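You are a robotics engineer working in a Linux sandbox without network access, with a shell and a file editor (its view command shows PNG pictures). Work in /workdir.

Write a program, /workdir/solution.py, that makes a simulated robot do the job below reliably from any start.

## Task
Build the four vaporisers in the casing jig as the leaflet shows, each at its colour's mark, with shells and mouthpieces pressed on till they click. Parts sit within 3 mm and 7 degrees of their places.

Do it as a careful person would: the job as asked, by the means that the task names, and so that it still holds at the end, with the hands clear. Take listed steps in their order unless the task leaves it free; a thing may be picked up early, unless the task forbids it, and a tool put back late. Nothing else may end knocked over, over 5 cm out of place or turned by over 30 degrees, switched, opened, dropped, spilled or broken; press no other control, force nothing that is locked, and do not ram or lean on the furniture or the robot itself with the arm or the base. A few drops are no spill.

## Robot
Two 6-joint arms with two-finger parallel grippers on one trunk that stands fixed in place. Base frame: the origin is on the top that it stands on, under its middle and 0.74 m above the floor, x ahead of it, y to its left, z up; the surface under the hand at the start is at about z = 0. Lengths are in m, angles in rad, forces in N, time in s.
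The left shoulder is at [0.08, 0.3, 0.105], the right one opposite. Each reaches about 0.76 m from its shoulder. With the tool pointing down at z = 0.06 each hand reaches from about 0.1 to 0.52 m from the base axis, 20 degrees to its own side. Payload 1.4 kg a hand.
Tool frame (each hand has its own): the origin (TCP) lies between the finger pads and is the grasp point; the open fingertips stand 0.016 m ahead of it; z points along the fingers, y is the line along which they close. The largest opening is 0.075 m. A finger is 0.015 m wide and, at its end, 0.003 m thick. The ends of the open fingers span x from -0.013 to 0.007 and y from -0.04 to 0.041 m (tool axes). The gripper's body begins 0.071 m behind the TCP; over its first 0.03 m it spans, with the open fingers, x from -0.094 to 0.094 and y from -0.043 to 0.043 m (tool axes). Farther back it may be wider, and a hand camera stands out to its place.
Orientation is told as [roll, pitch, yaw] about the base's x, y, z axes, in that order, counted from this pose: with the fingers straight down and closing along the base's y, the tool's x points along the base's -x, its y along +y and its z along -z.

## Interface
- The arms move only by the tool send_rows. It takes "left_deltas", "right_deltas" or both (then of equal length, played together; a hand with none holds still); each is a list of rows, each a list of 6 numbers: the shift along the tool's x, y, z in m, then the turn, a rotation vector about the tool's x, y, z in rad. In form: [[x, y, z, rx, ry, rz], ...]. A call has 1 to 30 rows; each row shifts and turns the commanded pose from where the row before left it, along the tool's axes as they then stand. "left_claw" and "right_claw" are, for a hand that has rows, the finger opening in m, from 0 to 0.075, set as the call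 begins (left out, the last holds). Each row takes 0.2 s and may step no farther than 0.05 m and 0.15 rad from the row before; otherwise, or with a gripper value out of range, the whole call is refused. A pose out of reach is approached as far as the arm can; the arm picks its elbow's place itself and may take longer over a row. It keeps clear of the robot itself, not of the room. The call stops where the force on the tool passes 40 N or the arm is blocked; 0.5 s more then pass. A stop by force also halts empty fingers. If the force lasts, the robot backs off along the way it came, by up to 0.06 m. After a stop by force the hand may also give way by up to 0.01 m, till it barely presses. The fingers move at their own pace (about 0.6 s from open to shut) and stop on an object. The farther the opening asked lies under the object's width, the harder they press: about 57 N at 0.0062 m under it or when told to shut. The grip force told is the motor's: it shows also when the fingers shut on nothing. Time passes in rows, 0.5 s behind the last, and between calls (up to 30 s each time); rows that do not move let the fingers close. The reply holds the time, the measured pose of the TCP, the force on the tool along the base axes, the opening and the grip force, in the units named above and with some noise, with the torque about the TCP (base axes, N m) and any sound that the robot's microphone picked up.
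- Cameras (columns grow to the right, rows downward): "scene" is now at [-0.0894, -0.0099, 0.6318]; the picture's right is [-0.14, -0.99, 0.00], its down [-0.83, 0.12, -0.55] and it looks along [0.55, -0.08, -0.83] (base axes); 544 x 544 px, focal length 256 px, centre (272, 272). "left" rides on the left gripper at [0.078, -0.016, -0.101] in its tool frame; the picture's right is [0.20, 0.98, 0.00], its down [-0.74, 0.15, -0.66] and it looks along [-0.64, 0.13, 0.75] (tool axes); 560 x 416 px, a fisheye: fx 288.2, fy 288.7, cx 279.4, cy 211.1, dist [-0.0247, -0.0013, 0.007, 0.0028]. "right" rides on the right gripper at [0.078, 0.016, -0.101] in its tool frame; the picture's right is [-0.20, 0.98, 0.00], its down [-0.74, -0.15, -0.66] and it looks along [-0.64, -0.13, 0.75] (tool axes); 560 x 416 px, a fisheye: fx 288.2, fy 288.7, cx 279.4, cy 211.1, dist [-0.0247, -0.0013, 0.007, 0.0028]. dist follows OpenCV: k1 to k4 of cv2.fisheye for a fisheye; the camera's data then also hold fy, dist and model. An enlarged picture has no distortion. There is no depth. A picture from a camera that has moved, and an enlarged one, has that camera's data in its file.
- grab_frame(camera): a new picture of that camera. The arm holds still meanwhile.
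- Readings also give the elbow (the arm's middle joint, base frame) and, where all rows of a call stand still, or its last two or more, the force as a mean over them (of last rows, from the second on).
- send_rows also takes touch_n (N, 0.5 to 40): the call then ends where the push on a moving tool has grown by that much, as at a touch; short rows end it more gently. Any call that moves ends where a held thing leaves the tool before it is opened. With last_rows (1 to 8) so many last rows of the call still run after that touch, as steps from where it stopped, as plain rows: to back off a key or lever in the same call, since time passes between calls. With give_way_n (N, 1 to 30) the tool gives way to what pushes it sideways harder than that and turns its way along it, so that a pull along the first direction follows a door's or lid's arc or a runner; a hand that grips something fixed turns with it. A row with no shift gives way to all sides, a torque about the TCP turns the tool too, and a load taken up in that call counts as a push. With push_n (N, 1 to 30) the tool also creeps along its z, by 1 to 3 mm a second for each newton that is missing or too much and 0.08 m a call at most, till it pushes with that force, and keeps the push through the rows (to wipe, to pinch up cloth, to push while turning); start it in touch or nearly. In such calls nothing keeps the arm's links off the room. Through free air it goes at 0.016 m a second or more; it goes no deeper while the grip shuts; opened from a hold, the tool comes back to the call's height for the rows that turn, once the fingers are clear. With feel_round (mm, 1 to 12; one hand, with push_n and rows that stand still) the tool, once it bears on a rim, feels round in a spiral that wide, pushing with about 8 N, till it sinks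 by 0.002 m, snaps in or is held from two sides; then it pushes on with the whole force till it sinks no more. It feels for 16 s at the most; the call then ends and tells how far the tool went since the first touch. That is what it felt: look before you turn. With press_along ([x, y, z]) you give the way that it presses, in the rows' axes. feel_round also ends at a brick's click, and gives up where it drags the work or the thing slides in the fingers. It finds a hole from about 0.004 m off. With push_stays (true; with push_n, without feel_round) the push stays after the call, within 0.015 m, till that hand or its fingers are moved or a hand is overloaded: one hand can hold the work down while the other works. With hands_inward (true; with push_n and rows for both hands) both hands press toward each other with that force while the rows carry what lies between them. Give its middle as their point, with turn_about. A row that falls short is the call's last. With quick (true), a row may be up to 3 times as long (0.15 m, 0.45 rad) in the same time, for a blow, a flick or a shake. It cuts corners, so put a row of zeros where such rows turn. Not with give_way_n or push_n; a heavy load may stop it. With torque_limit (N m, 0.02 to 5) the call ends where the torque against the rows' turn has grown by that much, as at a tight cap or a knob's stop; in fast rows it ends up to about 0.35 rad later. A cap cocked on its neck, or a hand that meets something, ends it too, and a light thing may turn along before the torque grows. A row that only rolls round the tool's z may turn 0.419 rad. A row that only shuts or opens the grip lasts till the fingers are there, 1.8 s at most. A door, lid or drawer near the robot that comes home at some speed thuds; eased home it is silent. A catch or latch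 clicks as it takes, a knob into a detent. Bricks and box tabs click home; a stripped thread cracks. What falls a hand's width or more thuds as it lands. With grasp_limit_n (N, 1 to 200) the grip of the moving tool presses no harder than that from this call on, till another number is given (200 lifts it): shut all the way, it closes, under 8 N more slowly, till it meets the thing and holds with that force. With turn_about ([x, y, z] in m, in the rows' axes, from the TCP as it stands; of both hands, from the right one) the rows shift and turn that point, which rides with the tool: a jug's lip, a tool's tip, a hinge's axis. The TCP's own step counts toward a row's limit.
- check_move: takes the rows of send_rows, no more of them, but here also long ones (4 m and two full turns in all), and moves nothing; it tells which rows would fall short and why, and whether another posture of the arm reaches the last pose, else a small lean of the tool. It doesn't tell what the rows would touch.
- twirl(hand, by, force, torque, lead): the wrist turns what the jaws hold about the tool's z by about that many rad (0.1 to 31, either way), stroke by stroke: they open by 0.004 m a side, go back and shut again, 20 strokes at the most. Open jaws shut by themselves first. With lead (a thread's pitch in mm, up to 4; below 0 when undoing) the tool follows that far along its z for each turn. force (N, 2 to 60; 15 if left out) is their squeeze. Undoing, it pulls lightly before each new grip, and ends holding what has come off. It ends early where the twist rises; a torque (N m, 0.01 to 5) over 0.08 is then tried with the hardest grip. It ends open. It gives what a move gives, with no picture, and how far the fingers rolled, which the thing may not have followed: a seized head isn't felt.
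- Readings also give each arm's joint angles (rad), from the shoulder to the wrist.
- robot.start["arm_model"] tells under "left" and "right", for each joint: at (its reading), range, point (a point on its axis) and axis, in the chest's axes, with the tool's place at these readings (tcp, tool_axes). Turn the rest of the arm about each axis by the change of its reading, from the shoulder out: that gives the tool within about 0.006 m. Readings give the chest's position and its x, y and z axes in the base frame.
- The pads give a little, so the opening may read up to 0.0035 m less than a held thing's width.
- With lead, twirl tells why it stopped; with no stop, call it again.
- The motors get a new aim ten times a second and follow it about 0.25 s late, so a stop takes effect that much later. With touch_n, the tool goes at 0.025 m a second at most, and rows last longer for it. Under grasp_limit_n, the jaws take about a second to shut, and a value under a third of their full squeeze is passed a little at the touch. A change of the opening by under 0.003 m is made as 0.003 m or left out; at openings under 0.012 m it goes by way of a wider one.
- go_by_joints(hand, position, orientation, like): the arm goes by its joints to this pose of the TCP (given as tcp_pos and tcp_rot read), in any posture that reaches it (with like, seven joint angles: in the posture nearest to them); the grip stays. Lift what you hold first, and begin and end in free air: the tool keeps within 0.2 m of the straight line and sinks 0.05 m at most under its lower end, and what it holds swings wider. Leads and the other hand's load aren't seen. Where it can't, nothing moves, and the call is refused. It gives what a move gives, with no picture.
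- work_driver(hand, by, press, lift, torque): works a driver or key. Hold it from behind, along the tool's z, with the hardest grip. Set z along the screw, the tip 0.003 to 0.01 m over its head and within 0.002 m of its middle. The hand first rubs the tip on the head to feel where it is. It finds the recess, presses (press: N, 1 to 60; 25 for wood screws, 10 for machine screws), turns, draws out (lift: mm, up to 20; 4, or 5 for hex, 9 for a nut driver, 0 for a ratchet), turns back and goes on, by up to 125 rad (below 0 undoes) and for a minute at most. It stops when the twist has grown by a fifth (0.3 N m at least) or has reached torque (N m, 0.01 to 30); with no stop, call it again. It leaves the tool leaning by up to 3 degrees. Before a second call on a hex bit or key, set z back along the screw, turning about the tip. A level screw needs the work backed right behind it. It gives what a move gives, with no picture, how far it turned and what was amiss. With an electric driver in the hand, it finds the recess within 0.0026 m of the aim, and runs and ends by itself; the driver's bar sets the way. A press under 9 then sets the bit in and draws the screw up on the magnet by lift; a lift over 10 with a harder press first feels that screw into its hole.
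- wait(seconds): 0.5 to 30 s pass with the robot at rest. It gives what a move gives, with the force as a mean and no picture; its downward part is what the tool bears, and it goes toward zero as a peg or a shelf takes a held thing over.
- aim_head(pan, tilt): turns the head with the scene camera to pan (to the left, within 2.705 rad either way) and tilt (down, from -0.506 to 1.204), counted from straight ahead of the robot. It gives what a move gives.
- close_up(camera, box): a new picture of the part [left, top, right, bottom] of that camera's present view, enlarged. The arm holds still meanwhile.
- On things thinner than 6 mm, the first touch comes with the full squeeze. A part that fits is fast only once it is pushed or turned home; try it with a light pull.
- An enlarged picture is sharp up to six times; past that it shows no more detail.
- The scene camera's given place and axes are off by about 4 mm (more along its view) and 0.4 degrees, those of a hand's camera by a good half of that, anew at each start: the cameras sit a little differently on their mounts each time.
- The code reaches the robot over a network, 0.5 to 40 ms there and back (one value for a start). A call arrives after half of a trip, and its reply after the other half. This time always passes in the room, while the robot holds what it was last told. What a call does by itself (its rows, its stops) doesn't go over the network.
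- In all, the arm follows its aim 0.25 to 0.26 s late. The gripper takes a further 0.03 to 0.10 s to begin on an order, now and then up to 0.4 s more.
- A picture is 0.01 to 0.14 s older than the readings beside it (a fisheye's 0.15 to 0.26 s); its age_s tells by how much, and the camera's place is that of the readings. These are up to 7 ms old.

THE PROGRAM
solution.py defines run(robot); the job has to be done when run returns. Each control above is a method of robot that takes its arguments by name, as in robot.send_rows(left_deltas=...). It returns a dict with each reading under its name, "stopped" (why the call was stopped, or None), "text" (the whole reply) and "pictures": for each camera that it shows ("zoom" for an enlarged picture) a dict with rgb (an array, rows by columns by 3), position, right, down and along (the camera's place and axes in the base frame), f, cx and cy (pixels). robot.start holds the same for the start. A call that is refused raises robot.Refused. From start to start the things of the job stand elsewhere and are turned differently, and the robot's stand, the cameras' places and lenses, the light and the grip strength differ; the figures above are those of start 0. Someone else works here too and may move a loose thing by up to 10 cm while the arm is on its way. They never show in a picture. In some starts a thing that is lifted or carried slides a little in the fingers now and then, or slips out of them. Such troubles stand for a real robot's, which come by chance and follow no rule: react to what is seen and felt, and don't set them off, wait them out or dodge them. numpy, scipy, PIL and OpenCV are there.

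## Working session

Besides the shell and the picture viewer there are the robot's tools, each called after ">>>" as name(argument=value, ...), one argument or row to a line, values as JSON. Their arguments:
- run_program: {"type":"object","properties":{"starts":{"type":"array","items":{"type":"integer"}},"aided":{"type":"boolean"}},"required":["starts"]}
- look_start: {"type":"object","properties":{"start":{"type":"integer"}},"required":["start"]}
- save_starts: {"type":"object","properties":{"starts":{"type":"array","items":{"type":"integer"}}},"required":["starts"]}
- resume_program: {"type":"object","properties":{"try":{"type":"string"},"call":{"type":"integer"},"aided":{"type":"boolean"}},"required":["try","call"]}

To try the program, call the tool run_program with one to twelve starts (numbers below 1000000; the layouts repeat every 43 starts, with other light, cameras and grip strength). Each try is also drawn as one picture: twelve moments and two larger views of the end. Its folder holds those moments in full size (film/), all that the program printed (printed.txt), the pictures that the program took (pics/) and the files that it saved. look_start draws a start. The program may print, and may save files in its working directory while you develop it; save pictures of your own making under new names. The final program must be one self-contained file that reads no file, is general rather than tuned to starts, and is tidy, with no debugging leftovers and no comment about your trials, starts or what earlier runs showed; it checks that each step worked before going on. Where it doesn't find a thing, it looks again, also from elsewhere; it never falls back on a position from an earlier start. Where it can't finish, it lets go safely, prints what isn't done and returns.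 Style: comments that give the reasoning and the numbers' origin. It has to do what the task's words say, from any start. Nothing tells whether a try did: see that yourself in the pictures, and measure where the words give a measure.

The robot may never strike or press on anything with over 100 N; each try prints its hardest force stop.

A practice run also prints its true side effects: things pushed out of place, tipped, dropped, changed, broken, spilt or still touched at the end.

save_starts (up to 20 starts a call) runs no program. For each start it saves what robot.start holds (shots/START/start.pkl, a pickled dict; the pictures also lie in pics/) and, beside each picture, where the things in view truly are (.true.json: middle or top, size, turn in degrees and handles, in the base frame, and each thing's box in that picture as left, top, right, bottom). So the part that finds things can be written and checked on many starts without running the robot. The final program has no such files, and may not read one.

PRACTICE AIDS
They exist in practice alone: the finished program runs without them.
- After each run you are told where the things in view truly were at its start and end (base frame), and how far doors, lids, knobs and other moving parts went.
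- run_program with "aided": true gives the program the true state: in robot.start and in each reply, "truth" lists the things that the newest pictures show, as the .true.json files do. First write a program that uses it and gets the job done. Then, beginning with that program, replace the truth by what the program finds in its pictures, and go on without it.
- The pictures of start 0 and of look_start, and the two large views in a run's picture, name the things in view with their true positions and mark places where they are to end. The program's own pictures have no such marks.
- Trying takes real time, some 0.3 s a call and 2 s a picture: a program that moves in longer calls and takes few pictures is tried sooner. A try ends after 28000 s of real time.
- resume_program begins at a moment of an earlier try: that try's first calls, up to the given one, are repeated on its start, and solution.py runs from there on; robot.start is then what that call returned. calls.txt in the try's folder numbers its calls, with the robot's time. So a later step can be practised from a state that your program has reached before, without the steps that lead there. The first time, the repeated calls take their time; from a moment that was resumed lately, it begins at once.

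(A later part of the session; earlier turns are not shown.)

```bash
cd /workdir && cat src/d_view.py
```

```text
from b_shape import *  # DEV


# ---------------------------------------------------------------------------
# Pictures, and the fit of a shape's pose to the edges in one.
# ---------------------------------------------------------------------------
BENCH_RGB = np.array([0.66, 1.0, 0.85])  # the green mat, in the light that makes white white


def white_balance(rgb):
    """Gains that bring the mat in this picture to BENCH_RGB; each camera has its own cast."""
    x = rgb.reshape(-1, 3).astype(float)
    r, g, b = x.T
    mat = (g > 1.2 * r) & (g > 1.02 * b) & (b > 1.05 * r) & (g > 40)
    return BENCH_RGB / (np.median(x[mat], 0) if mat.sum() > 500 else BENCH_RGB * 120)


def paints_of(colour):
    """How much each balanced colour looks like each paint, from 0 to 1.

    Ratios of the channels hardly change in shade. As (log R/G, log B/G) the mat lies at
    (-0.4, -0.15), red at (1.1, -0.1), yellow at (0.2, -1.3), blue at (-0.55, 0.6), purple
    at (0.45, 0.85) and greys at 0; the ramps lie about halfway between.
    """
    logs = np.log(np.maximum(colour, 0) + np.float32(0.04))
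    a, b = logs[..., 0] - logs[..., 1], logs[..., 2] - logs[..., 1]
    light = logs.max(-1)
    red = ramp(a - np.abs(b), 0.15, 0.45)
    yellow = ramp(-b - np.maximum(a, 0), 0.3, 0.6)
    blue = np.minimum(ramp(b - 0.3 * a, 0.22, 0.5), ramp(-a, 0.0, 0.2))
    purple = np.minimum(np.minimum(ramp(b, 0.18, 0.42), ramp(a, -0.1, 0.1)), ramp(b - 0.5 * a, 0, 0.2))
    rest = np.maximum(1 - red - yellow - blue - purple, 0)
    bench = rest * ramp(-a, 0.16, 0.32) * ramp(light, -1.3, -0.95)
    grey = rest - bench
    return np.stack([bench, red, yellow, blue, purple, grey * ramp(light, -0.75, -0.4),
                     grey * ramp(-light, 0.1, 0.45), grey, light], -1)


def camera_pose(picture):
    u, _, v = np.linalg.svd(np.array([picture[k] for k in ("right", "down", "along")], float).T)
    return pose(u @ v, picture["position"])


class View:
    """A picture with its camera. `C` is the best guess of the camera's true pose."""

    def __init__(self, picture, gains, C=None):
        self.image = picture["rgb"].astype(np.float32) * gains.astype(np.float32)
        self.size = np.array(self.image.shape[1::-1])
        self.f = np.array([picture["f"], picture.get("fy", picture["f"])])
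        self.centre = np.array([picture["cx"], picture["cy"]]) - 0.5  # pixels count from their corner
        self.dist = picture.get("dist")
        self.C = camera_pose(picture) if C is None else C
        self.maps = {}

    def project(self, P):
        """Pixels of points given in the camera's frame."""
        P = np.asarray(P)
        if self.dist is None:
            return P[..., :2] / np.maximum(P[..., 2:], 1e-3) * self.f + self.centre
        r = np.linalg.norm(P[..., :2], axis=-1, keepdims=True) + 1e-12
        t = np.arctan2(r, P[..., 2:])
        t = t * np.polyval([*self.dist[::-1], 1], np.minimum(t, 1.2) ** 2)
        return P[..., :2] * t / r * self.f + self.centre

    def pixels(self, P):
        return self.project(apply(inv(self.C), P))

    def rays(self, uv):
        xy = (np.asarray(uv, float) - self.centre) / self.f
        if self.dist is not None:
            r = np.linalg.norm(xy, axis=-1, keepdims=True) + 1e-12
            t = r
            for _ in range(3):
                t = r / np.polyval([*self.dist[::-1], 1], np.minimum(t, 1.2) ** 2)
            xy = xy * np.tan(np.minimum(t, 1.5)) / r
        return unit(np.concatenate([xy, np.ones_like(xy[..., :1])], -1))

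    def on_plane(self, uv, z):
        d = self.rays(uv) @ self.C[:3, :3].T
        return self.C[:3, 3] + d * (z - self.C[2, 3]) / d[..., 2:]

    def inside(self, uv, margin=0):
        return ((uv >= margin) & (uv <= self.size - 1 - margin)).all(-1)

    def sample(self, uv):
        return cv2.remap(self.image, uv.astype(np.float32), None, cv2.INTER_LINEAR,
                         borderMode=cv2.BORDER_REPLICATE)

    def paint_map(self, step):
        """Paints of the picture shrunk `step` times."""
        if step not in self.maps:
            small = cv2.resize(self.image, None, fx=1 / step, fy=1 / step, interpolation=cv2.INTER_AREA)
            self.maps[step] = paints_of(small if step > 1 else cv2.GaussianBlur(small, (0, 0), 0.7))
        return self.maps[step]


class Outline:
    """The edge points of a shape at pose T (camera frame) that the picture should show.

    Two rays, just either side of each point, tell which paints meet there, and whether
    one of the `others` (shape, pose) hides it. `key` is the paint whose map should step
    down along the normal where `sign` is 1, up where it is -1; `sign` 0 marks a mere crease.
    """

    def __init__(self, view, shape, T, others=(), most=260, creases=False):
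        eye = inv(T)[:3, 3]
        sight = unit(eye - shape.points)
        f1, f2 = (shape.n1 * sight).sum(1), (shape.n2 * sight).sum(1)
        chosen = np.flatnonzero((f1 * f2 < 0) | ((f1 > 0) & (f2 > 0) & shape.crease))
        P = apply(T, shape.points[chosen])
        chosen = chosen[view.inside(view.project(P), 4) & (P[:, 2] > 0.02)]
        if len(chosen) > 2 * most:
            chosen = chosen[np.linspace(0, len(chosen) - 1, 2 * most).astype(int)]
        P = apply(T, shape.points[chosen])
        uv, depth = view.project(P), np.linalg.norm(P, axis=1)
        run = unit(view.project(P + 1e-4 * shape.tangents[chosen] @ T[:3, :3].T) - uv)
        normal = run[:, ::-1] * (1, -1)
        aside = np.maximum(1.5, 0.35 * MM * view.f[0] / depth)[:, None] * normal
        rays = view.rays(np.vstack([uv - aside, uv + aside]))
        own, piece = shape.hit(T, rays)
        paint = np.where(np.isinf(own), BENCH, shape.paints[piece])
        met, depths = own.copy(), np.tile(depth, 2)
        for other, pose_ in others:
            centre = apply(pose_, other.centre)
            near = np.flatnonzero(np.linalg.norm(np.cross(rays, centre), axis=1) < other.radius)
            if len(near):
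                t, piece = other.hit(pose_, rays[near])
                closer = t < met[near]
                met[near[closer]], paint[near[closer]] = t[closer], other.paints[piece[closer]]
        in_front = (met < depths - 4 * MM).reshape(2, -1)
        hidden = in_front.all(0) | (in_front & (met < own).reshape(2, -1)).any(0)
        mine = np.isfinite(own).reshape(2, -1)
        before, after = paint.reshape(2, -1)
        seen = ~hidden & mine.any(0) & (before != MIXED) & (after != MIXED)
        # The more telling paint is the key: a colour before white; black is told by lightness.
        rank = np.array([1, 3, 3, 3, 3, 2, 0, 0, 0])
        first = rank[before] + 0.5 * mine[0] >= rank[after] + 0.5 * mine[1]
        key, sign = np.where(first, before, after), np.where(first, 1, -1)
        key[((before == BLACK) | (after == BLACK)) & (rank[key] < 3)] = LIGHT
        sign[before == after] = 0
        keep = np.flatnonzero(seen & ((sign != 0) | creases))
        self.points, self.uv, self.normal = shape.points[chosen[keep]], uv[keep], normal[keep]
        self.key, self.sign = key[keep], sign[keep]
        self.view = view

    def __len__(self):
        return len(self.points)

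    def move(self, T):
        self.uv = self.view.project(apply(T, self.points))

    def search(self, reach):
        """Offset (px) along each normal to the best edge within reach, and its strength."""
        w = 2 if reach < 5 else int(2 + reach / 5)
        s = np.arange(-reach - w - 1, reach + w + 2)
        line = self.uv[:, None] + s[None, :, None] * self.normal[:, None]
        side = self.normal[:, None, ::-1] * (1, -1)
        colour = sum(self.view.sample(line + k * side) for k in (-1, 0, 1)) / 3
        n = np.arange(len(self))
        level = paints_of(colour)[n, :, self.key]
        total = np.cumsum(np.pad(level, ((0, 0), (1, 0))), 1)
        at = np.arange(w + 1, len(s) - w - 1)
        step = (total[:, at] - total[:, at - w] - total[:, at + w + 1] + total[:, at + 1]) / w
        step = np.minimum(step * self.sign[:, None] * np.where(self.key == LIGHT, 1.6, 1)[:, None], 1)
        logs = np.log(np.maximum(colour, 0) + 0.1)
        plain = np.minimum(3.5 * np.abs(logs[:, at + 1] - logs[:, at - 1]).max(2), 1)
        step = np.where(self.sign[:, None] == 0, plain, step) * self.view.inside(line[:, at], 1)
        best = (step * np.exp(-0.5 * (s[at] / (reach + 1.0)) ** 2)).argmax(1)
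        strength, i = step[n, best], at[best]
        # The paint maps are not linear in a blurred edge; its true place is where the
        # colour itself changes fastest.
        window = colour[n[:, None], i[:, None] + np.arange(-3, 4)]
        change = np.diff(window, axis=1) @ unit(window[:, -1] - window[:, 0])[..., None]
        weight = np.maximum(change[..., 0] - 0.4 * change.max(1), 0) + 1e-9
        return s[i] + weight @ np.arange(-2.5, 3) / weight.sum(1), strength

    def slide(self, reach, spread_px=None):
        """The shift of the whole outline (px) that suits the paint maps best, and how well."""
        step = int(np.clip(round(reach / 16), 1, 6))
        maps = self.view.paint_map(step)
        use = np.flatnonzero(self.sign)[::max(1, len(self) // 120)]
        k = np.arange(-(reach // step), reach // step + 1, dtype=np.int32)
        du, dv = (g.ravel() for g in np.meshgrid(k, k))
        score = 0
        for way in (-1, 1):
            u, v = np.round((self.uv[use] + 0.5) / step - 0.5 + way * 1.6 * self.normal[use]).astype(np.int32).T
            values = maps[np.clip(v[:, None] + dv, 0, maps.shape[0] - 1),
                          np.clip(u[:, None] + du, 0, maps.shape[1] - 1), self.key[use, None]]
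            score = score - way * self.sign[use, None] * values
        score = np.clip(score, -1, 1).mean(0)
        best = (score - 0.05 * (du * du + dv * dv) * (step / reach) ** 2).argmax()
        return np.array([du[best], dv[best]]) * step, score[best]


class Fit:
    """Pose T of a shape in the camera's frame, from a guess with covariance `prior`.

    `support` is the share of its outline that is found on an edge, `info` what the picture
    alone tells about the pose (inverse covariance), `count` the number of points in view.
    """

    def __init__(self, view, shape, guess, prior, others=(), slack=3 * MM, start=None, most=260):
        self.T = guess.copy() if start is None else start.copy()
        self.support, self.sharpness, self.count = 0.0, 0.0, 0
        self.info, self.pull = np.zeros((6, 6)), np.zeros(6)
        middle = apply(self.T, shape.centre)
        depth = norm(middle) if shape.radius < 0.06 else max(0.6 * norm(middle), 0.1)
        scale = view.f[0] / depth
        reach = int(np.clip(slack * scale, 3, 100))
        if reach > 14:
            outline = Outline(view, shape, self.T, others, most)
            if len(outline) < 12:
                return
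            duv = outline.slide(reach)[0]
            uv = outline.uv.mean(0)
            distance = np.linalg.norm(apply(self.T, outline.points), axis=1).mean()
            self.T[:3, 3] += (view.rays(uv + duv) - view.rays(uv)) * distance
            reach = int(np.clip(reach / 3, 10, 20))
        belief = np.linalg.inv(prior)
        reaches = [reach] * 2 + [r for r in (12, 8, 5) if r < reach] + [3, 3]
        for k, reach in enumerate(reaches):
            if k % 2 == 0 or k == len(reaches) - 1:
                outline = Outline(view, shape, self.T, others, most)
            if len(outline) < 12:
                return
            outline.move(self.T)
            offset, strength = outline.search(reach)
            target = outline.uv + offset[:, None] * outline.normal
            found = ramp(strength, 0.2, 0.5)
            for width in (0.6, 0.35, 0.25):
                P = apply(self.T, outline.points)
                uv = view.project(P)
                slope = np.stack([((view.project(P + 1e-5 * e) - uv) * outline.normal).sum(1)
                                  for e in np.eye(3)], 1) / 1e-5
                J = np.hstack([slope, np.cross(P - self.T[:3, 3], slope)])
                miss = ((target - uv) * outline.normal).sum(1)
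                soft = max(reach * width, 0.2 * MM * scale)
                weight = found / (1 + (miss / soft) ** 2) ** 2
                # Neighbouring points share their errors: count them as 40 independent ones,
                # each off by the blur (0.35 px) and the model's own error (0.1 mm).
                weight *= min(1, 40 / len(miss)) / (0.35 ** 2 + (0.1 * MM * scale) ** 2 + 0.1 * (reach - 3))
                self.info, pull = (J.T * weight) @ J, (J.T * weight) @ miss
                step = np.linalg.solve(self.info + belief, pull + belief @ gap(self.T, guess))
                self.T = nudge(self.T, step)
                self.pull = pull - self.info @ step
        self.count = len(outline)
        self.support = float((found * (np.abs(miss) < max(1.5, 0.45 * MM * scale))).mean())
        self.sharpness = float((found * np.exp(-(miss / max(0.8, 0.3 * MM * scale)) ** 2)).mean())
        self.outline, self.miss, self.found = outline, miss, found  # DEV
```

```bash
cd /workdir && cat src/e_find.py dev/dettest.py dev/scn.py dev/mos.py
```

```text
from c_parts import *  # DEV
from d_view import *  # DEV


def find_jig(view):
    """The jig's pose from a picture of the bench, or None."""
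    cell = 3 * MM
    x, y = np.meshgrid(np.arange(0.1, 0.5, cell), np.arange(-0.55, 0.55, cell), indexing="ij")
    uv = view.pixels(np.stack([x, y, np.full_like(x, 6 * MM)], -1))
    flat = paints_of(view.sample(uv)) * view.inside(uv)[..., None]
    best = (0, None)
    for yaw in np.arange(-120, -59, 3) * DEG:
        score = 0
        for k, colour in enumerate(COLOURS):
            for paint, across, size in ((colour, -30, (3, 9)), (BLACK, 16, (2, 12)), (BLACK, -16, (2, 12))):
                d = rz(yaw) @ [(k - 1.5) * 62 * MM, across * MM, 0] / cell
                mean = cv2.blur(flat[..., paint], size[::-1])
                moved = cv2.warpAffine(mean, np.float32([[1, 0, -d[1]], [0, 1, -d[0]]]), mean.shape[::-1])
                score = score + moved * (1 if paint == colour else 0.25)
        at = np.unravel_index(score.argmax(), score.shape)
        best = max(best, (score[at], (x[at], y[at], yaw)), key=lambda b: b[0])
    if best[0] < 2.2:
        return None
    x, y, yaw = best[1]
    return pose(rz(yaw), (x, y, 0))


def locate(view, shape, guess, prior, others=(), slack=3 * MM, most=260):
    """A Fit with poses and covariance in the world's frame; its result is in `world`."""
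    back = inv(view.C)
    R = turn6(back[:3, :3])
    fit = Fit(view, shape, back @ guess, R @ prior @ R.T, [(o.shape, back @ o.T) for o in others], slack, most=most)
    fit.world = view.C @ fit.T
    return fit


def draw(canvas, view, shape, T, step, corner=(0, 0), label=None):
    """Paints a shape at world pose T into a picture shrunk `step` times, far pieces first."""
    M = inv(view.C) @ T
    eye = inv(M)[:3, 3]
    for piece in sorted(shape.pieces, key=lambda p: -(abs(eye[2] - np.clip(eye[2], *p.span))
                                                      + 0.01 * norm(eye - p.middle))):
        P = apply(M, piece.corners)
        if P[:, 2].min() > 0.01:
            uv = (view.project(P) + 0.5) / step - 0.5 - corner
            hull = cv2.convexHull(np.clip(uv * 16, -1e6, 1e6).astype(np.int32))
            cv2.fillConvexPoly(canvas, hull, int(piece.paint if label is None else label), cv2.LINE_8, 4)


def resting(shape, R, xy, floor=0.0):
    """The pose with turn R that has its middle over xy and its lowest corner on the floor."""
    return pose(R, (*(xy - (R @ shape.centre)[:2]), floor - (shape.corners @ R[2]).min()))


class Search:
    """Looks for parts in a view, by what they would add to a drawing of the things known.

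    Each patch of paint that the drawing lacks is compared with every way a missing part
    can lie. The best few are fitted to the edges, and the one that explains most is kept.
    `flat` things lie under parts; `screens` may hide them; `zone` tells where parts can be.
    """

    def __init__(self, view, flat, screens, zone, distance):
        self.view, self.flat, self.screens, self.zone = view, list(flat), list(screens), zone
        self.step = max(1, round(1.3 * MM * view.f[0] / distance))
        self.paints = view.paint_map(self.step)
        self.parts = []

    def floor(self, P):
        """What a part at P most likely stands on: the jig's plate or the bench."""
        x, y, _ = apply(inv(self.flat[0].T), P)
        return PLATE * MM * (JIG.low[0] < x < JIG.high[0] and JIG.low[1] < y < JIG.high[1])

    def gains(self):
        """For each paint, what a pixel gains by being drawn in it instead of as it is."""
        view, size = self.view, self.paints.shape[:2]
        labels, front, blind = (np.zeros(size, np.uint8) for _ in range(3))
        for thing in self.flat + sorted(self.parts, key=lambda t: -norm(t.middle - view.C[:3, 3])):
            draw(labels, view, thing.shape, thing.T, self.step)
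        for things, canvas in ((self.parts, front), (self.screens, blind)):
            for thing in things:
                draw(canvas, view, thing.shape, thing.T, self.step, label=1)
        now = np.take_along_axis(self.paints, labels[..., None], 2)
        gain = self.paints[..., :LIGHT] - now
        # Where a known part is drawn, a new one may as well lie behind it.
        gain[front > 0] = np.maximum(gain[front > 0], -0.15)
        gain[blind > 0] = np.minimum(gain[blind > 0], 0) * 0.3
        return gain

    def patches(self, gain, paint):
        """Box and area of each unexplained patch of a paint."""
        mask = cv2.morphologyEx((gain[..., paint] > 0.5).astype(np.uint8), cv2.MORPH_OPEN, np.ones((3, 3)))
        _, _, stats, centres = cv2.connectedComponentsWithStats(mask)
        for (x, y, w, h, area), centre in zip(stats[1:], centres[1:]):
            P = self.view.on_plane((centre + 0.5) * self.step - 0.5, 15 * MM)
            pixel = norm(P - self.view.C[:3, 3]) * self.step / self.view.f[0]
            if 50 < area * (pixel / MM) ** 2 < 9000 and self.zone(P):
                yield (x, y, w, h), area

    def template(self, shape, T):
        """A small drawing of the shape, and where its corner lies."""
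        uv = (self.view.pixels(apply(T, shape.corners)) + 0.5) / self.step - 0.5
        corner = np.floor(uv.min(0)).astype(int) - 3
        size = np.minimum(np.ceil(uv.max(0)).astype(int) + 4 - corner, 400)
        canvas = np.zeros(size[::-1], np.uint8)
        draw(canvas, self.view, shape, T, self.step, corner)
        return canvas, corner

    @staticmethod
    def window(gain, corner, size):
        out = np.zeros((size[1], size[0], gain.shape[2]), np.float32)
        low, high = np.maximum(corner, 0), np.minimum(corner + size, gain.shape[1::-1])
        if (high > low).all():
            (a, b), (c, d) = low - corner, high - corner
            out[b:d, a:c] = gain[low[1]:high[1], low[0]:high[0]]
        return out

    def scores(self, gain, part, canvas, low, size):
        """The gain of a drawing at each place in a window, less the same paint just outside it."""
        area = self.window(gain, low, size)
        rim = cv2.dilate((canvas > 0).astype(np.uint8), np.ones((5, 5))) > (canvas > 0)
        layers = [(np.maximum(area[..., part.paint], 0), -0.6 * rim)]
        layers += [(area[..., p], canvas == p) for p in set(part.shape.paints)]
        return sum(cv2.matchTemplate(np.ascontiguousarray(a), b.astype(np.float32), cv2.TM_CCORR) for a, b in layers)

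    def guesses(self, gain, part, box, area):
        """The best place and heading for each way the part can lie on a patch."""
        view, shape = self.view, part.shape
        centre = (np.array(box[:2]) + np.array(box[2:]) / 2) * self.step
        for rest, usual in part.kind.rests:
            half = part.kind.symmetric and abs(rest[2, 2]) > 0.99
            height = resting(shape, rest, np.zeros(2))[2, 3] + (rest @ shape.centre)[2]
            floor = self.floor(view.on_plane(centre, height))
            height += floor
            xy = view.on_plane(centre, height)[:2]
            found = []
            for yaw in np.arange(0, 180 if half else 360, 15) * DEG:
                T = resting(shape, rz(yaw) @ rest, xy, floor)
                canvas, corner = self.template(shape, T)
                if (canvas == part.paint).sum() > 5 * area:
                    continue
                v, u = np.nonzero(canvas == part.paint)
                if len(u) == 0:
                    continue
                # Slide it so that its main paint covers the patch, or any piece of a larger one.
                play = np.abs(np.array(box[2:]) - (np.ptp(u), np.ptp(v))) // 2 + 4
                low = np.array(box[:2]) + np.array(box[2:]) // 2 - ((u.min() + u.max()) // 2, (v.min() + v.max()) // 2) - play
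                scores = self.scores(gain, part, canvas, low, 2 * play + canvas.shape[::-1])
                _, score, _, at = cv2.minMaxLoc(scores)
                moved = view.on_plane(centre + (low + at - corner) * self.step, height)[:2]
                found.append((score * (0.9 + 0.1 * usual), yaw, usual, resting(shape, rz(yaw) @ rest, moved, floor)))
            found.sort(key=lambda f: -f[0])
            other = [f for f in found if abs(wrap(f[1] - found[0][1], np.pi if half else 2 * np.pi)) > 50 * DEG]
            for score, _, usual, T in found[:1] + other[:1]:
                yield score, part, usual, T

    def shading(self, shape, T, canvas, corner):
        """Correlation of the picture's lightness with the rule that tops are light and hollows dark."""
        v, u = np.nonzero(canvas)
        uv = np.stack([u, v], 1) + corner
        uv = uv[((uv >= 0) & (uv < self.paints.shape[1::-1])).all(1)][::max(1, len(uv) // 400)]
        rays = self.view.rays((uv + 0.5) * self.step - 0.5)
        M = inv(self.view.C) @ T
        depth, piece = shape.hit(M, rays)
        use = np.isfinite(depth) & (shape.paints[piece] == shape.paints[0])
        if use.sum() < 20:
            return 0.0
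        P = apply(inv(M), rays[use] * depth[use, None])
        normals = np.stack([shape.distance(P + 1e-5 * e) - shape.distance(P - 1e-5 * e) for e in np.eye(3)], 1)
        model = np.where([shape.pieces[i].dark for i in piece[use]], -0.6, unit(normals) @ T[2, :3])
        light = self.paints[uv[use, 1], uv[use, 0], LIGHT]
        model, light = model - model.mean(), light - light.mean()
        return float(model @ light / np.sqrt((model @ model + 0.02 * len(P)) * (light @ light + 0.005 * len(P))))

    def judge(self, gain, part, usual, T):
        """Fits a guess to the edges. Returns how likely it is beside other readings, how well it
        suits the picture (about 3.4 for a part in plain view, under 2.5 for a false one), and its pose."""
        near = [t for t in self.flat + self.parts + self.screens
                if t in self.screens or norm(t.middle - T[:3, 3]) < t.shape.radius + 0.15]
        loose = 7 if part.kind is CORE and T[2, 2] < 0.9 else 0.7
        fit = locate(self.view, part.shape, T, spread([4, 4, loose * 0.6], [loose, loose, 10]), near, 4 * MM, 120)
        canvas, corner = self.template(part.shape, fit.world)
        size = np.array(canvas.shape[::-1])
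        score = float(self.scores(gain, part, canvas, corner, size)[0, 0])
        if score < 0.2 * max((canvas > 0).sum(), 10) or not self.zone(apply(fit.world, part.shape.centre)):
            return -np.inf, 0.0, T
        match = np.take_along_axis(self.window(self.paints, corner, size), canvas[..., None], 2)[canvas > 0].mean()
        back = inv(self.view.C)
        lines = Outline(self.view, part.shape, fit.T, [(t.shape, back @ t.T) for t in near], 150, creases=True)
        creases = lines.search(1)[1][lines.sign == 0] if len(lines) else []
        suits = (match + fit.support + (np.mean(creases) if len(creases) > 8 else 0.4)
                 + self.shading(part.shape, fit.world, canvas, corner))
        area = score * (self.step * norm(fit.T[:3, 3]) / self.view.f[0] / MM) ** 2
        return np.log(area) + suits + 0.5 * fit.sharpness + 0.7 * usual, suits, fit.world

    def run(self, missing, known=()):
        """Gives each missing part that is seen its pose; returns those parts."""
        self.parts, missing, readings, found = list(known), list(missing), {}, []
        while missing:
            gain, options = self.gains(), []
            for paint in {part.paint for part in missing}:
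                kinds = {p.kind: p for p in missing if p.paint == paint}
                for box, area in self.patches(gain, paint):
                    key = (paint, *box, area)
                    if key not in readings:
                        guesses = sorted((g for p in kinds.values() for g in self.guesses(gain, p, box, area)),
                                         key=lambda g: -g[0])
                        readings[key] = [(*self.judge(gain, *g[1:]), g[1].kind) for g in guesses[:8]
                                         if g[0] > max(0.62 * guesses[0][0], 0.2 * area)]
                    options += [(likely, T, kinds[kind], key) for likely, suits, T, kind in readings[key]
                                if kind in kinds and suits > 2.45]
            if not options:
                break
            _, T, part, key = max(options, key=lambda option: option[0])
            part.T, readings[key] = T, []
            missing.remove(part)
            self.parts.append(part)
            found.append(part)
            # Readings of other patches that this part has just explained are void.
            for key, old in list(readings.items()):
                if any(norm(apply(r[2], r[3].centre) - part.middle) < 0.06 for r in old):
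                    del readings[key]
        return found
import sys; sys.path.insert(0,'/workdir/dev')
from scn import *
import kin
def arm_things(q=[0,-0.45,1.3,0.9,0,0]):
    out=[]
    for h in ('left','right'):
        k=kin.Kin(h); F=k.frames(np.array(q,float))
        out.append(Thing('base',Shape([block(MIXED,0,135,80,84,20,x=8)],spacing=1),shift(*k.base[:2],0)))
        out.append(Thing('upper',Shape([block(MIXED,10,300,85,85,15)],spacing=1),F[1]))
    out.append(Thing('pole',Shape([block(MIXED,0,40,108,108,53)],spacing=1),shift(0.004,0,0)))
    return out
def detect(s):
    v,J,F,L=scene(s); t0=time.time()
    flat=[Thing('jig',JIG,J),Thing('rack',RACK,locate(v,RACK,J@shift(0,0.114),spread([15,15,.5],[.1,.1,4]),slack=30*MM).world),
      Thing('leaflet',LEAFLET,J@shift(0,0.22))]+[Thing('plate',Shape([block(BLACK,0,3,72,204)],spacing=1),shift(0.06,y)) for y in (-.3,.3)]
    def zone(P):
        x,y,_=apply(inv(J),P); return -0.37<x<0.52 and y<(0.225 if abs(x)<0.21 else 0.4) and P[0]>-0.05
    S=Search(v,flat,arm_things(),zone,0.75); parts=new_parts(); found=S.run(parts)
    return v,J,L,S,parts,time.time()-t0
if __name__=='__main__':
  out={}
  for s in [int(a) for a in sys.argv[1:]]:
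    v,J,L,S,parts,dt=detect(s)
    truth={}
    for p in L:
        for o in p['truth'] or []: truth[tuple(o['centre'])]=o
    print('start',s,'found',sum(p.T is not None for p in parts),'truth',len(truth),'time %.1f'%dt,'missing',[p.name for p in parts if p.T is None])
    D=[];used=set()
    for c,o in truth.items():
        cand=[p for p in parts if p.T is not None and o['name'].endswith(p.name)]
        if not cand: print('   no',o['name'],c); continue
        p=min(cand,key=lambda p:norm(p.middle-c)); D.append((o,p,p.middle-c)); used.add(p)
    off=np.median([d[2] for d in D],0)
    for o,p,d in D:
        tilt=np.arccos(np.clip(p.T[2,2],-1,1))/DEG; yaw=np.arctan2(p.T[1,0],p.T[0,0])/DEG; dy=wrap(yaw-o['yaw'],180 if p.kind.symmetric else 360)
        if norm(d-off)>5*MM or abs(tilt-o['tilt'])>7 or abs(dy)>8: print('   ',o['name'],o['centre'],((d-off)/MM).round(1),'tilt',o['tilt'],round(tilt),'dyaw',round(dy))
    print('    off',(off/MM).round(1))
    im=show(v,[(p.shape,inv(v.C)@p.T) for p in parts if p.T is not None]); cv2.imwrite(f'/tmp/det{s}.png',im)
    pickle.dump(dict(J=J,rack=S.flat[1].T,parts=[p.T for p in parts]),open(f'/tmp/lay{s}.pkl','wb'))
import sys; sys.path.insert(0,'/workdir/dev')
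from mos import *
def scene(s):
    L=load(f'/workdir/runs/004_start{s}/log.pkl'); m,fr=mosaic(L)
    v=View(m,white_balance(fr['rgb'][200:350,200:350])); J=find_jig(v)
    R=v.C[:3,:3].T
    F=Fit(v,JIG,inv(v.C)@J,spread([6,6,12],0.4)+spread(0,[0,0,3],R),slack=8*MM)
    Jw=v.C@F.T; J=pose(rz(np.arctan2(Jw[1,0],Jw[0,0])),[Jw[0,3],Jw[1,3],0]); v.C=J@inv(F.T)
    return v,J,F,L
if __name__=='__main__':
  for s,pts in ((3,dict(lidbot=[(428,380),(517,380),(536,252)],leaf=[(634,211),(932,216)],leaf2=[(199,204),(495,206),(511,120)],wall=[(1110,125),(1300,440),(600,120)],rack=[(713,280),(885,281)],plate=[(461,507),(455,573),(260,570),(836,507),(843,574)],pole=[(596,593),(701,593),(648,540)])),
   (10,dict(lidbot=[(196,1078),(297,1078),(337,945)],leaf=[(466,898),(779,898)],leaf2=[(304,894),(340,803)],wall=[(972,796),(1120,1150)],rack=[(543,971),(732,959)],plate=[(455,1211),(448,1280),(853,1210)],pole=[(598,1303),(710,1303),(654,1245)])),
   (14,dict(lidbot=[(205,1773),(300,1774),(340,1660)],leaf=[(453,1617),(726,1618)],leaf2=[(310,1613),(346,1535)],wall=[(900,1533),(1070,2040)],rack=[(501,1683),(670,1683)],plate=[(474,1891),(468,1952),(822,1892)],pole=[(598,1970),(696,1970),(647,1922)]))):
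    v,J,F,L=scene(s); k=v.size[0]/1300; off={3:0,10:697,14:1394}[s]; print(s,'jig',J[:2,3],round(F.support,2))
    for n,P in pts.items():
        W=v.on_plane((np.array(P)-[0,off])*k,0); print('  ',n,((W-(J[:3,3] if n not in('plate','pole') else 0))[:,:2]*1000).round().tolist())
    top={3:[(407,339),(506,339),(522,208),(433,208)],10:[(155,1031),(267,1031),(303,897),(207,897)],14:[(163,1735),(266,1735),(303,1616),(215,1616)]}[s]
    for z in (0.09,0.1,0.11): print('   lidtop',z,((v.on_plane((np.array(top)-[0,off])*k,z)-J[:3,3])[:,:2]*1000).round().tolist())
import sys; sys.path.insert(0,'/workdir/dev')
from viz import *
def mosaic(L,F=1000):
    fr=[p for p in L if 'frame' in p['tag']][0]; k=F/fr['f']
    x0,y0,x1,y1=20,130,524,400
    W,H=int((x1-x0)*k),int((y1-y0)*k); cx,cy=(fr['cx']-x0)*k,(fr['cy']-y0)*k
    im=np.zeros((H,W,3),'u1')
    for p in [fr]+sorted([p for p in L if p['tag'].startswith('scene') and p is not fr],key=lambda p:p['f']):
        s=F/p['f']; M=np.float32([[s,0,cx-.5-s*(p['cx']-.5)],[0,s,cy-.5-s*(p['cy']-.5)]])
        cv2.warpAffine(p['rgb'],M,(W,H),im,cv2.INTER_LINEAR,cv2.BORDER_TRANSPARENT)
    return dict(fr,rgb=im,f=F,cx=cx,cy=cy),fr
if __name__=='__main__':
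    ims=[]
    for s in (3,10,14):
        m,fr=mosaic(load(f'/workdir/runs/004_start{s}/log.pkl')); ims.append(m['rgb'][...,::-1]); print(m['rgb'].shape,fr['f'])
    sheet(ims,1,size=1300)
```

```bash
cd /workdir && cat dev/kin.py dev/exp.py dev/calfit.py dev/viz.py; cat solution.py | head -80
```

```text
import numpy as np
from scipy.spatial.transform import Rotation
DOWN = np.diag([-1.0, 1.0, -1.0])
def rot(v):
    v=np.asarray(v,float); a=np.sqrt(v@v)
    if a<1e-12: return np.eye(3)
    x,y,z=v/a; K=np.array([[0,-z,y],[z,0,-x],[-y,x,0]])
    return np.eye(3)+np.sin(a)*K+(1-np.cos(a))*K@K
def rotvec(R): return Rotation.from_matrix(R).as_rotvec()
def rx(a): return rot([a,0,0])
def ry(a): return rot([0,a,0])
def rz(a): return rot([0,0,a])
def pose(R=None,p=(0,0,0)):
    T=np.eye(4)
    if R is not None: T[:3,:3]=R
    T[:3,3]=p
    return T
def inv(T): return pose(T[:3,:3].T,-T[:3,:3].T@T[:3,3])
def apply(T,P): return np.asarray(P)@T[:3,:3].T+T[:3,3]
def tool_pose(r,h):
    a=r[h+'_tcp_rot']
    return pose(rz(a[2])@ry(a[1])@rx(a[0])@DOWN,r[h+'_tcp_pos'])
def cam_pose(p):
    R=np.array([p['right'],p['down'],p['along']],float).T
    U,_,V=np.linalg.svd(R)
    return pose(U@V,p['position'])
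UP,FORE,FOFF,L4,L6,OFF=0.264,0.25224,0.24017,0.0739,0.1664,0.0440
LIM=np.array([[-2.58309,3.01942],[-1.53589,2.05949],[0.03491,3.05433],[-1.53589,1.53589],[-1.53589,1.53589],[-2.05949,2.05949]])
class Kin:
    """canonical joints: q0 about +z, q1..q3 about +y, q4 about link x, q5 about tool z"""
    def __init__(s,h):
        s.h=h; s.side=1 if h=='left' else -1
        s.base=np.array([0.06,0.3*s.side,0.105])
        s.lim=LIM.copy()
        if h=='left': s.lim[0]=-LIM[0,::-1]
    def from_read(s,a):
        g=-s.side
        return np.array([g*a[0],a[1],a[3],a[4],g*(a[5]-np.pi/2),g*a[6]])
    def frames(s,q):
        T0=pose(rz(q[0]),s.base)
        T1=T0@pose(ry(q[1]),[0.02,0,0])
        T2=T1@pose(ry(q[2]),[0,0,UP])
        T3=T2@pose(ry(q[3]),[-FORE*np.sin(FOFF),0,FORE*np.cos(FOFF)])
        T4=T3@pose(rx(q[4]),[0,0,L4])
        T5=T4@pose(rz(q[5]))
        return [T0,T1,T2,T3,T4,T5,T5@pose(None,[OFF,0,L6])]
    def fk(s,q): return s.frames(q)[-1]
    def ik(s,T):
        w=apply(T,[-OFF,0,-L6])-s.base
        q0=np.arctan2(w[1],w[0]); R=rz(-q0)@T[:3,:3]; z=R[:,2]
        q4=-np.arcsin(np.clip(z[1],-1,1)); pit=np.arctan2(z[0],z[2])
        if pit<-1: pit+=2*np.pi
        M=(ry(pit)@rx(q4)).T@R; q5=np.arctan2(M[1,0],M[0,0])
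        x=np.hypot(w[0],w[1])-0.02-L4*np.sin(pit); zz=w[2]-L4*np.cos(pit)
        c=(x*x+zz*zz-UP**2-FORE**2)/(2*UP*FORE)
        if abs(c)>1: return None
        e=np.arccos(c); q1=np.arctan2(x,zz)-np.arctan2(FORE*np.sin(e),UP+FORE*np.cos(e))
        q2=e+FOFF
        return np.array([q0,q1,q2,pit-q1-q2,q4,q5])
    def ok(s,q,m=0.03): return q is not None and (q>s.lim[:,0]+m).all() and (q<s.lim[:,1]-m).all()
def rows_between(T0,T1,step=0.045,turn=0.14,n=None):
    d=np.linalg.norm(T1[:3,3]-T0[:3,3]); v=rotvec(T0[:3,:3].T@T1[:3,:3])
    n=n or max(1,int(np.ceil(max(d/step,np.linalg.norm(v)/turn))))
    return [pose(T0[:3,:3]@rot(v*k/n),T0[:3,3]+(T1[:3,3]-T0[:3,3])*k/n) for k in range(1,n+1)]
def to_rows(T0,Ts):
    out=[]
    for T in Ts:
        D=inv(T0)@T; out.append([float(x) for x in np.r_[D[:3,3],rotvec(D[:3,:3])]]); T0=T
    return out
def joint_path(k,q0,q1,step=0.045,turn=0.14,n=1):
    while True:
        Ts=[k.fk(q0+(q1-q0)*i/n) for i in range(n+1)]
        R=np.array(to_rows(Ts[0],Ts[1:]))
        if np.linalg.norm(R[:,:3],axis=1).max()<=step and np.linalg.norm(R[:,3:],axis=1).max()<=turn: return Ts
        n+=1
import numpy as np, time, pickle
from kin import *
np.set_printoptions(precision=4,suppress=True,linewidth=200)
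class Rig:
    def __init__(s,robot):
        s.robot=robot; s.r=robot.start; s.k={h:Kin(h) for h in ('left','right')}; s.log=[]; s.scene=robot.start['pictures'].get('scene'); s.t0=time.time()
    def T(s,h): return tool_pose(s.r,h)
    def q(s,h): return s.k[h].from_read(s.r[h+'_joint angles'])
    def send(s,rows,**kw):
        n=max(len(v) for v in rows.values())
        for h in rows: rows[h]=rows[h]+[[0.0]*6]*(n-len(rows[h]))
        for i in range(0,n,30):
            s.r=s.robot.send_rows(**{h+'_deltas':v[i:i+30] for h,v in rows.items()},**kw)
            if s.r['stopped']: print('STOP',s.r['stopped']); break
        return s.r
    def joints(s,**tg):
        rows={}
        for h,q1 in tg.items():
            Ts=joint_path(s.k[h],s.q(h),np.array(q1,float)); rows[h]=to_rows(Ts[0],Ts[1:])
        return s.send(rows)
    def line(s,h,T,**kw):
        step=kw.pop('step',0.045)
        return s.send({h:to_rows(s.T(h),rows_between(s.T(h),T,step))},**kw)
    def goto(s,h,T):
        q=s.k[h].ik(T)
        assert s.k[h].ok(q,0.0),q
        return s.joints(**{h:q})
    def keep(s,r,key,tag):
        p=dict(r['pictures'][key]); p['tag']=tag; p['truth']=r.get('truth'); p['read']={k:v for k,v in s.r.items() if k not in('pictures','truth','text')}
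        s.log.append(p); return p
    def zoom(s,cam,box,tag=''): return s.keep(s.robot.close_up(camera=cam,box=[float(b) for b in box]),'zoom',cam+':'+tag)
    def frame(s,cam,tag=''):
        p=s.keep(s.robot.grab_frame(camera=cam),cam,cam+':frame:'+tag)
        if cam=='scene': s.scene=p
        return p
    def scene_at(s,P,half,tag=''):
        c=apply(inv(cam_pose(s.scene)),P); u=s.scene['f']*c[:2]/c[2]+272; r=s.scene['f']*half/c[2]
        u=np.clip(u,r,544-r)
        return s.zoom('scene',[u[0]-r,u[1]-r,u[0]+r,u[1]+r],tag)
    def save(s): pickle.dump(s.log,open('log.pkl','wb'))
PARK=[0,-0.45,1.3,0.9,0,0]
def hand_box(g,h,P,half):
    """box in the fisheye round the base point P (by the read pose)"""
    import cv2
    C=g.T(h)@CAM[h]; c=apply(inv(C),P); th=np.arctan2(np.hypot(c[0],c[1]),c[2]); d=c[:2]/np.hypot(c[0],c[1])
    u=np.array([279.4,211.1])+288.2*th*(1-0.0247*th*th)*d; r=288.2*half/np.linalg.norm(c)
    return [max(0,u[0]-r),max(0,u[1]-r),min(560,u[0]+r),min(416,u[1]+r)]
CAM={'left':pose(rot([-0.5999,-0.4887,1.3036]),[0.078,-0.0158,-0.1005]),'right':pose(rot([-0.5158,-0.6331,1.6905]),[0.079,0.016,-0.1001])}
sys_path=__import__('sys').path; sys_path.insert(0,'/workdir/src')
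GP=np.array([[x,y,z,r] for x,y,z,r in [(0,.04,.01,.01),(0,-.04,.01,.01),(-.09,.05,-.065,.015),(-.09,-.05,-.065,.015),(0,.05,-.065,.015),(0,-.05,-.065,.015),(.085,0,-.105,.03),(-.044,0,-.12,.04),(-.044,0,-.166,.055),(-.04,.045,-.03,.015),(-.04,-.045,-.03,.015)]])
def safe(k,q,J,zmin=0.115):
    F=k.frames(q); P=np.vstack([apply(F[6],GP[:,:3]),F[3][:3,3],F[2][:3,3]]); r=np.r_[GP[:,3],0.05,0.05]
    if (P[:,2]-r<zmin).any() or (P[:,0]+r>J[0,3]+0.19+0.2*(P[:,2]-0.05)).any(): return False
    if (np.hypot(P[:,0]+0.02,P[:,1])-r<0.07).any(): return False
    if ((P[:,1]+r>J[1,3]+0.27)&(P[:,2]-r<0.19)&(P[:,0]>0.15)).any() or (P[:,1]-r<J[1,3]-0.45).any(): return False
    if (P[:,1]*k.side<-0.2).any(): return False
    return np.hypot(*(F[4][:2,3]-k.base[:2]))>0.09 and abs(q[4])<1.2
def jig_box(C,J,shape,pad=0.03):
    c=apply(inv(C)@J,shape.corners); th=np.arctan2(np.hypot(c[:,0],c[:,1]),c[:,2]); d=c[:,:2]/np.hypot(c[:,0],c[:,1])[:,None]
    u=np.array([279.4,211.1])+288.2*(th*(1-0.0247*th*th))[:,None]*d
    return u
import sys; sys.path.insert(0,'/workdir/dev')
from viz import *
import kin
from scipy.optimize import least_squares
D=pickle.load(open('/tmp/cal2.pkl','rb'))
MASS=[(1,[0,0,0.13],1.2),(2,[-0.03,0,0.13],1.0),(3,[0,0,0.05],0.45),(4,[0,0,0.0],0.4),(5,[0,0,0.07],0.7)]
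AX=[2,1,1,1,0,2]
def grav(k,q):
    F=k.frames(q); tau=np.zeros(6)
    for i,c,m in MASS:
        c=apply(F[i],c)
        for j in range(i+1): tau[j]+=np.cross(c-F[j][:3,3],[0,0,-9.81*m])@F[j][:3,AX[j]]
    return tau
def prep(key):
    s,h=key; k=kin.Kin(h); d=D[key]
    X=np.mean([gap(pose(),inv(kin.tool_pose(o['read'],h))@o['C']) for o in d],0); CAM=nudge(pose(),X)
    for o in d: o['q']=k.ik(o['C']@inv(CAM)); o['tau']=grav(k,o['q'])
    return k,CAM,[o for o in d if not o['fish']]
def solve(key,feat,show=False,extra=None):
    k,CAM,d=prep(key); Fe=[feat(o) for o in d]; n=Fe[0].shape[1]
    def res(x,raw=False):
        r=[]
        for o,f in zip(d,Fe):
            T=k.fk(o['q']+f@x[12:]); C=T@nudge(CAM,x[:6]); J=nudge(o['J'],x[6:12])
            e=gap(inv(C)@J,o['T'])
            if raw:
                Tt=J@inv(o['T'])@inv(nudge(CAM,x[:6])); r.append(np.r_[gap(T,Tt),k.ik(Tt)-k.ik(T)]); continue
            S=np.linalg.inv(o['info'])+spread(0.7,0.15); r.append(np.linalg.solve(np.linalg.cholesky(S),e))
        if raw: return np.array(r)
        return np.r_[np.concatenate(r),x[:3]/.003,x[3:6]/.005,x[6:9]/.006,x[9:12]/.005,x[12:]/0.1]
    R=least_squares(res,np.zeros(12+n),loss='soft_l1',x_scale=0.01); E=res(R.x,True)
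    md=lambda E:1.48*np.median(np.abs(E),0)
    print(key,'mm',(md(E[:,:3])/MM).round(2),'deg',(md(E[:,3:6])/DEG).round(2),'q',(md(E[:,6:])/DEG).round(2))
    if show: print('    cam',(R.x[:6]*[1e3,1e3,1e3,57,57,57]).round(1),'jig',(R.x[6:12]*[1e3,1e3,1e3,57,57,57]).round(1),'\n    ',(R.x[12:]/DEG).round(2))
    return d,E,R.x
if __name__=='__main__':
    I=np.eye(6)
    for name,feat in (('offs',lambda o:I),('offs+sag',lambda o:np.hstack([I,np.diag(o['tau'])[:,1:5]])),):
        print(name)
        for key in D: solve(key,feat,True)
import sys; sys.path.insert(0,'/workdir/src')
from e_find import *
import pickle,glob,time
np.set_printoptions(precision=4,suppress=True,linewidth=200)
def show(view,items,scale=1,crop=None,gain=130):
    im=np.clip(view.image*gain,0,255).astype('u1')[...,::-1]
    im=cv2.resize(im,None,fx=scale,fy=scale,interpolation=cv2.INTER_CUBIC)
    for it in items:
        o=it if isinstance(it,Outline) else Outline(view,it[0],it[1],it[2] if len(it)>2 else (),most=600,creases=True)
        for (u,v),sg in zip(o.uv,o.sign):
            cv2.circle(im,(int((u+.5)*scale*16-8),int((v+.5)*scale*16-8)),12,(255,0,255) if sg else (255,255,0),-1,cv2.LINE_AA,4)
    if crop is not None: im=im[int(crop[1]*scale):int(crop[3]*scale),int(crop[0]*scale):int(crop[2]*scale)]
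    return np.ascontiguousarray(im)
def sheet(ims,cols=3,out='/tmp/m.png',labels=None,size=None):
    if size: ims=[cv2.resize(i,None,fx=size/max(i.shape[:2]),fy=size/max(i.shape[:2]),interpolation=cv2.INTER_AREA) for i in ims]
    h=max(i.shape[0] for i in ims);w=max(i.shape[1] for i in ims); rows=(len(ims)+cols-1)//cols
    W=np.zeros((h*rows,w*min(cols,len(ims)),3),'u1')
    for k,i in enumerate(ims):
        y,x=(k//cols)*h,(k%cols)*w; W[y:y+i.shape[0],x:x+i.shape[1]]=i
        if labels: cv2.putText(W,str(labels[k]),(x+4,y+16),0,0.5,(255,255,255),1,cv2.LINE_AA)
    cv2.imwrite(out,W)
def load(d): return pickle.load(open(glob.glob(f'/workdir/runs/{d}*/log.pkl')[0] if '/' not in d else d,'rb'))
import sys; sys.path.insert(0,'/workdir/dev')
from exp import *
import e_find as V
import json,glob
def run(robot):
    g=Rig(robot); rng=np.random.default_rng(1)
    things=robot.start['truth']
    g.joints(left=PARK,right=PARK)
    g.r=robot.aim_head(pan=0.0,tilt=1.05); p=g.frame('scene')
    J=V.find_jig(V.View(p,V.white_balance(p['rgb'][200:350,200:350])))
    g.scene_at(J[:3,3],0.15,'jig')
    for y in (-0.07,0.0,0.07):
        for z in (0.06,0.14): g.scene_at([0.55,J[1,3]+y,z],0.06,'leaflet')
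    todo=[('leaflet',np.array([0.54,J[1,3]-0.03,0.14]),0.05),('leaflet',np.array([0.53,J[1,3]-0.08,0.06]),0.05)]
    seen={}
    for o in things:
        k=(o['name'].split()[-1],int(o['tilt']>30))
        if seen.get(k,0)<(2 if k[0] in('core',) else 1): seen[k]=seen.get(k,0)+1; todo.append((o['name'],np.array(o['centre']),max(o['size'])*0.62+0.012))
    print(len(todo))
    for h in ('right','left'):
        k=g.k[h]
        for name,c,half in todo:
            if (c[1]-J[1,3]>0)!=(h=='left') and abs(c[1])>0.1: continue
            n=0;tries=0;dirs=[]
            while n<(1 if name=='leaflet' else 2) and tries<6000:
                tries+=1
                a=rng.uniform(0,6.28); d=rng.normal(size=3); d[2]=abs(d[2]); d/=np.linalg.norm(d)
                if any(d@e>0.7 for e in dirs) or (name=='leaflet' and d[0]>-0.6): continue
                R=rot(rng.uniform(0,1.4)*np.array([np.cos(a),np.sin(a),0]))@rz(rng.uniform(-3.14,3.14))@DOWN
                P=c+d*rng.uniform(0.17,0.25)-R@CAM[h][:3,3]; T=pose(R,P)
                q=k.ik(T)
                if not k.ok(q,0.06) or not safe(k,q,J,0.105): continue
                u=apply(inv(T@CAM[h]),c)
                if u[2]<0 or abs(u[0]/u[2])>0.6 or not -0.55<u[1]/u[2]<0.0: continue
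                q0=g.q(h)
                if not all(safe(k,q0+(q-q0)*s,J,0.095) for s in np.linspace(0.1,1,12)): continue
                g.joints(**{h:q}); g.send({h:[[0]*6]})
                p=g.zoom(h,hand_box(g,h,c,half),name); p['target']=c; n+=1; dirs.append(d)
        g.joints(**{h:PARK})
    g.save()
```

View /tmp/det0.png

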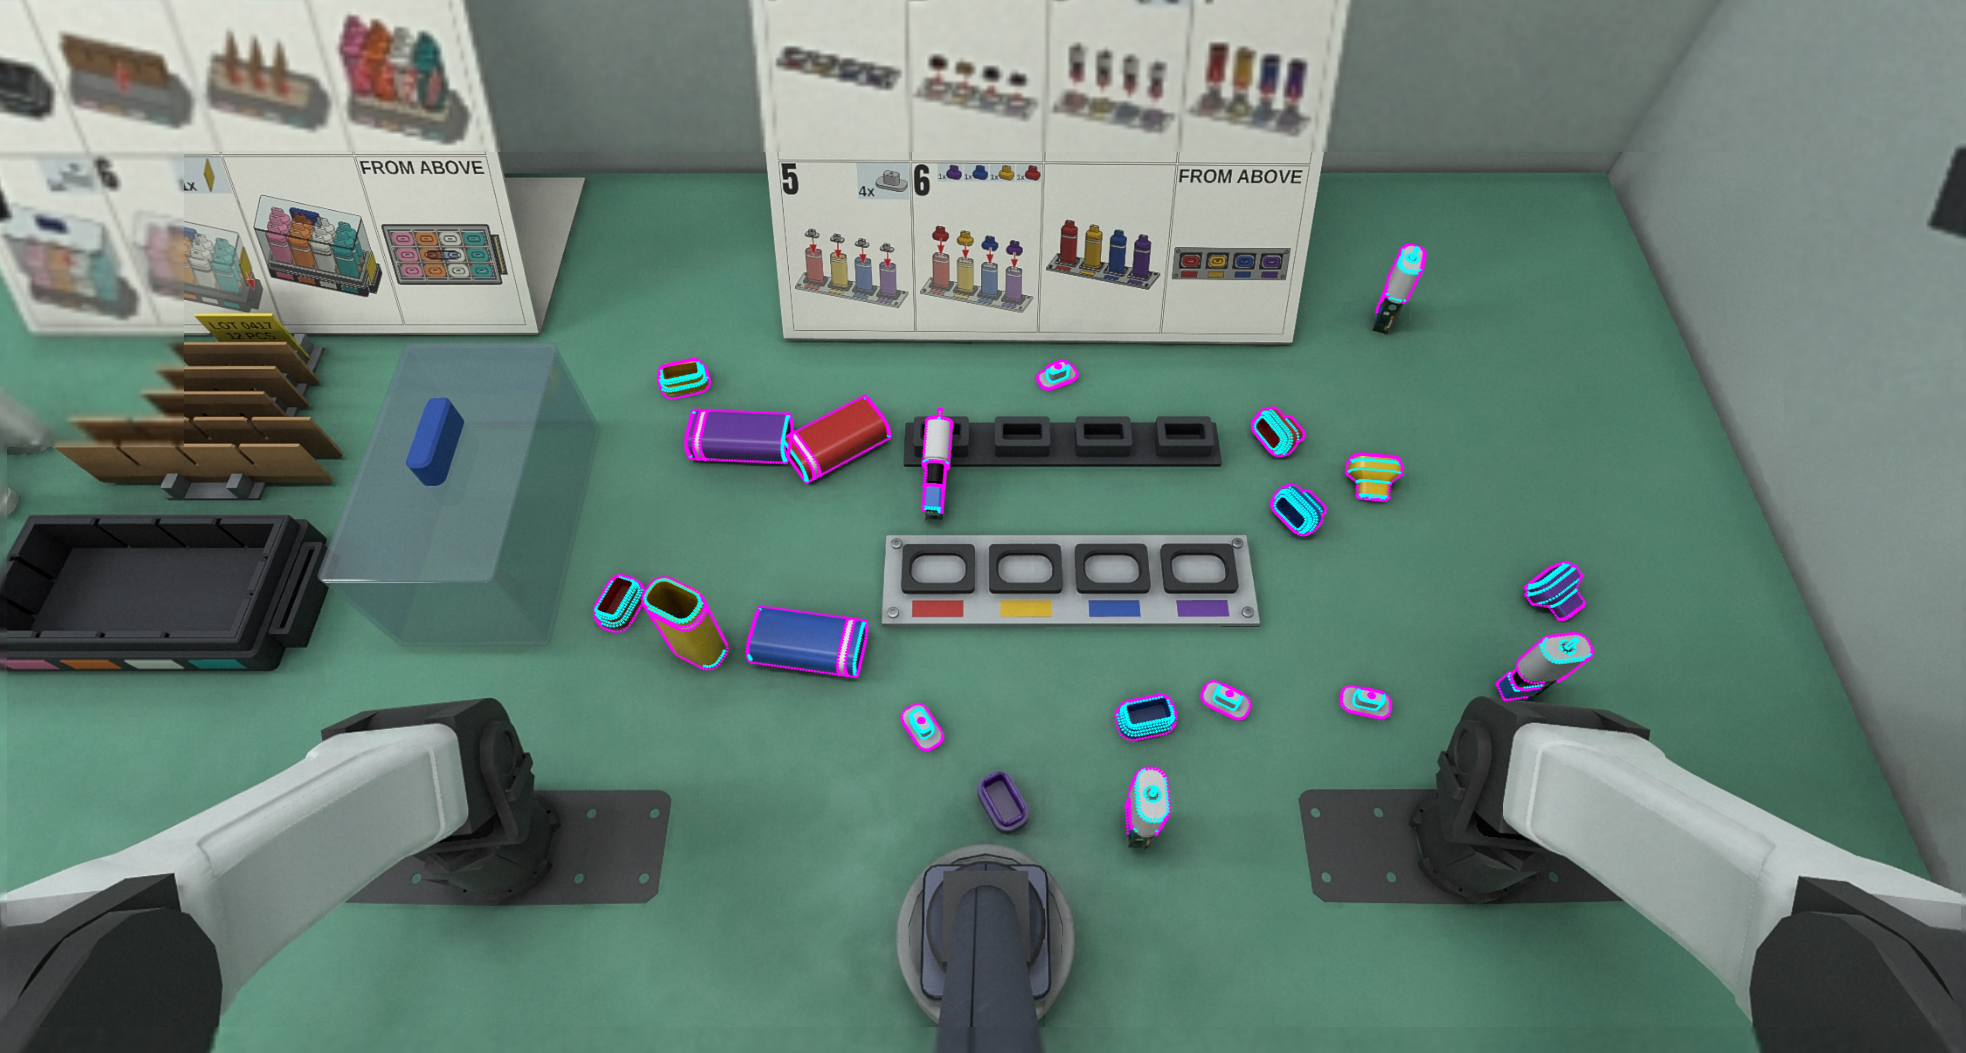

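```bash
cd /workdir && ls runs | head -60; ls /tmp/lay*.pkl /tmp/cal2.pkl; cat runs/007_start0/calls.txt | head -20; ls runs/007_start0
```

```text
001_start0
003_start0
004_start0
004_start1
004_start10
004_start11
004_start12
004_start13
004_start14
004_start2
004_start3
004_start5
004_start6
004_start7
005_start0
006_start0
006_start10
006_start11
006_start6
007_start0
007_start1
007_start2
007_start3
/tmp/cal2.pkl
/tmp/lay0.pkl
/tmp/lay1.pkl
/tmp/lay10.pkl
/tmp/lay11.pkl
/tmp/lay12.pkl
/tmp/lay13.pkl
/tmp/lay14.pkl
/tmp/lay2.pkl
/tmp/lay3.pkl
/tmp/lay5.pkl
/tmp/lay6.pkl
/tmp/lay7.pkl
1 2.7 s send_rows
2 3.8 s aim_head
3 3.8 s grab_frame
4 3.9 s close_up
5 4.0 s close_up
6 4.0 s close_up
7 4.0 s close_up
8 4.0 s close_up
9 4.1 s close_up
10 4.1 s close_up
11 9.8 s send_rows
12 10.5 s send_rows
13 10.5 s close_up
14 16.5 s send_rows
15 17.2 s send_rows
16 17.3 s close_up
17 23.2 s send_rows
18 23.9 s send_rows
19 23.9 s close_up
20 27.3 s send_rows
calls.txt
film
film.png
log.pkl
pics
printed.txt
solution.py
```

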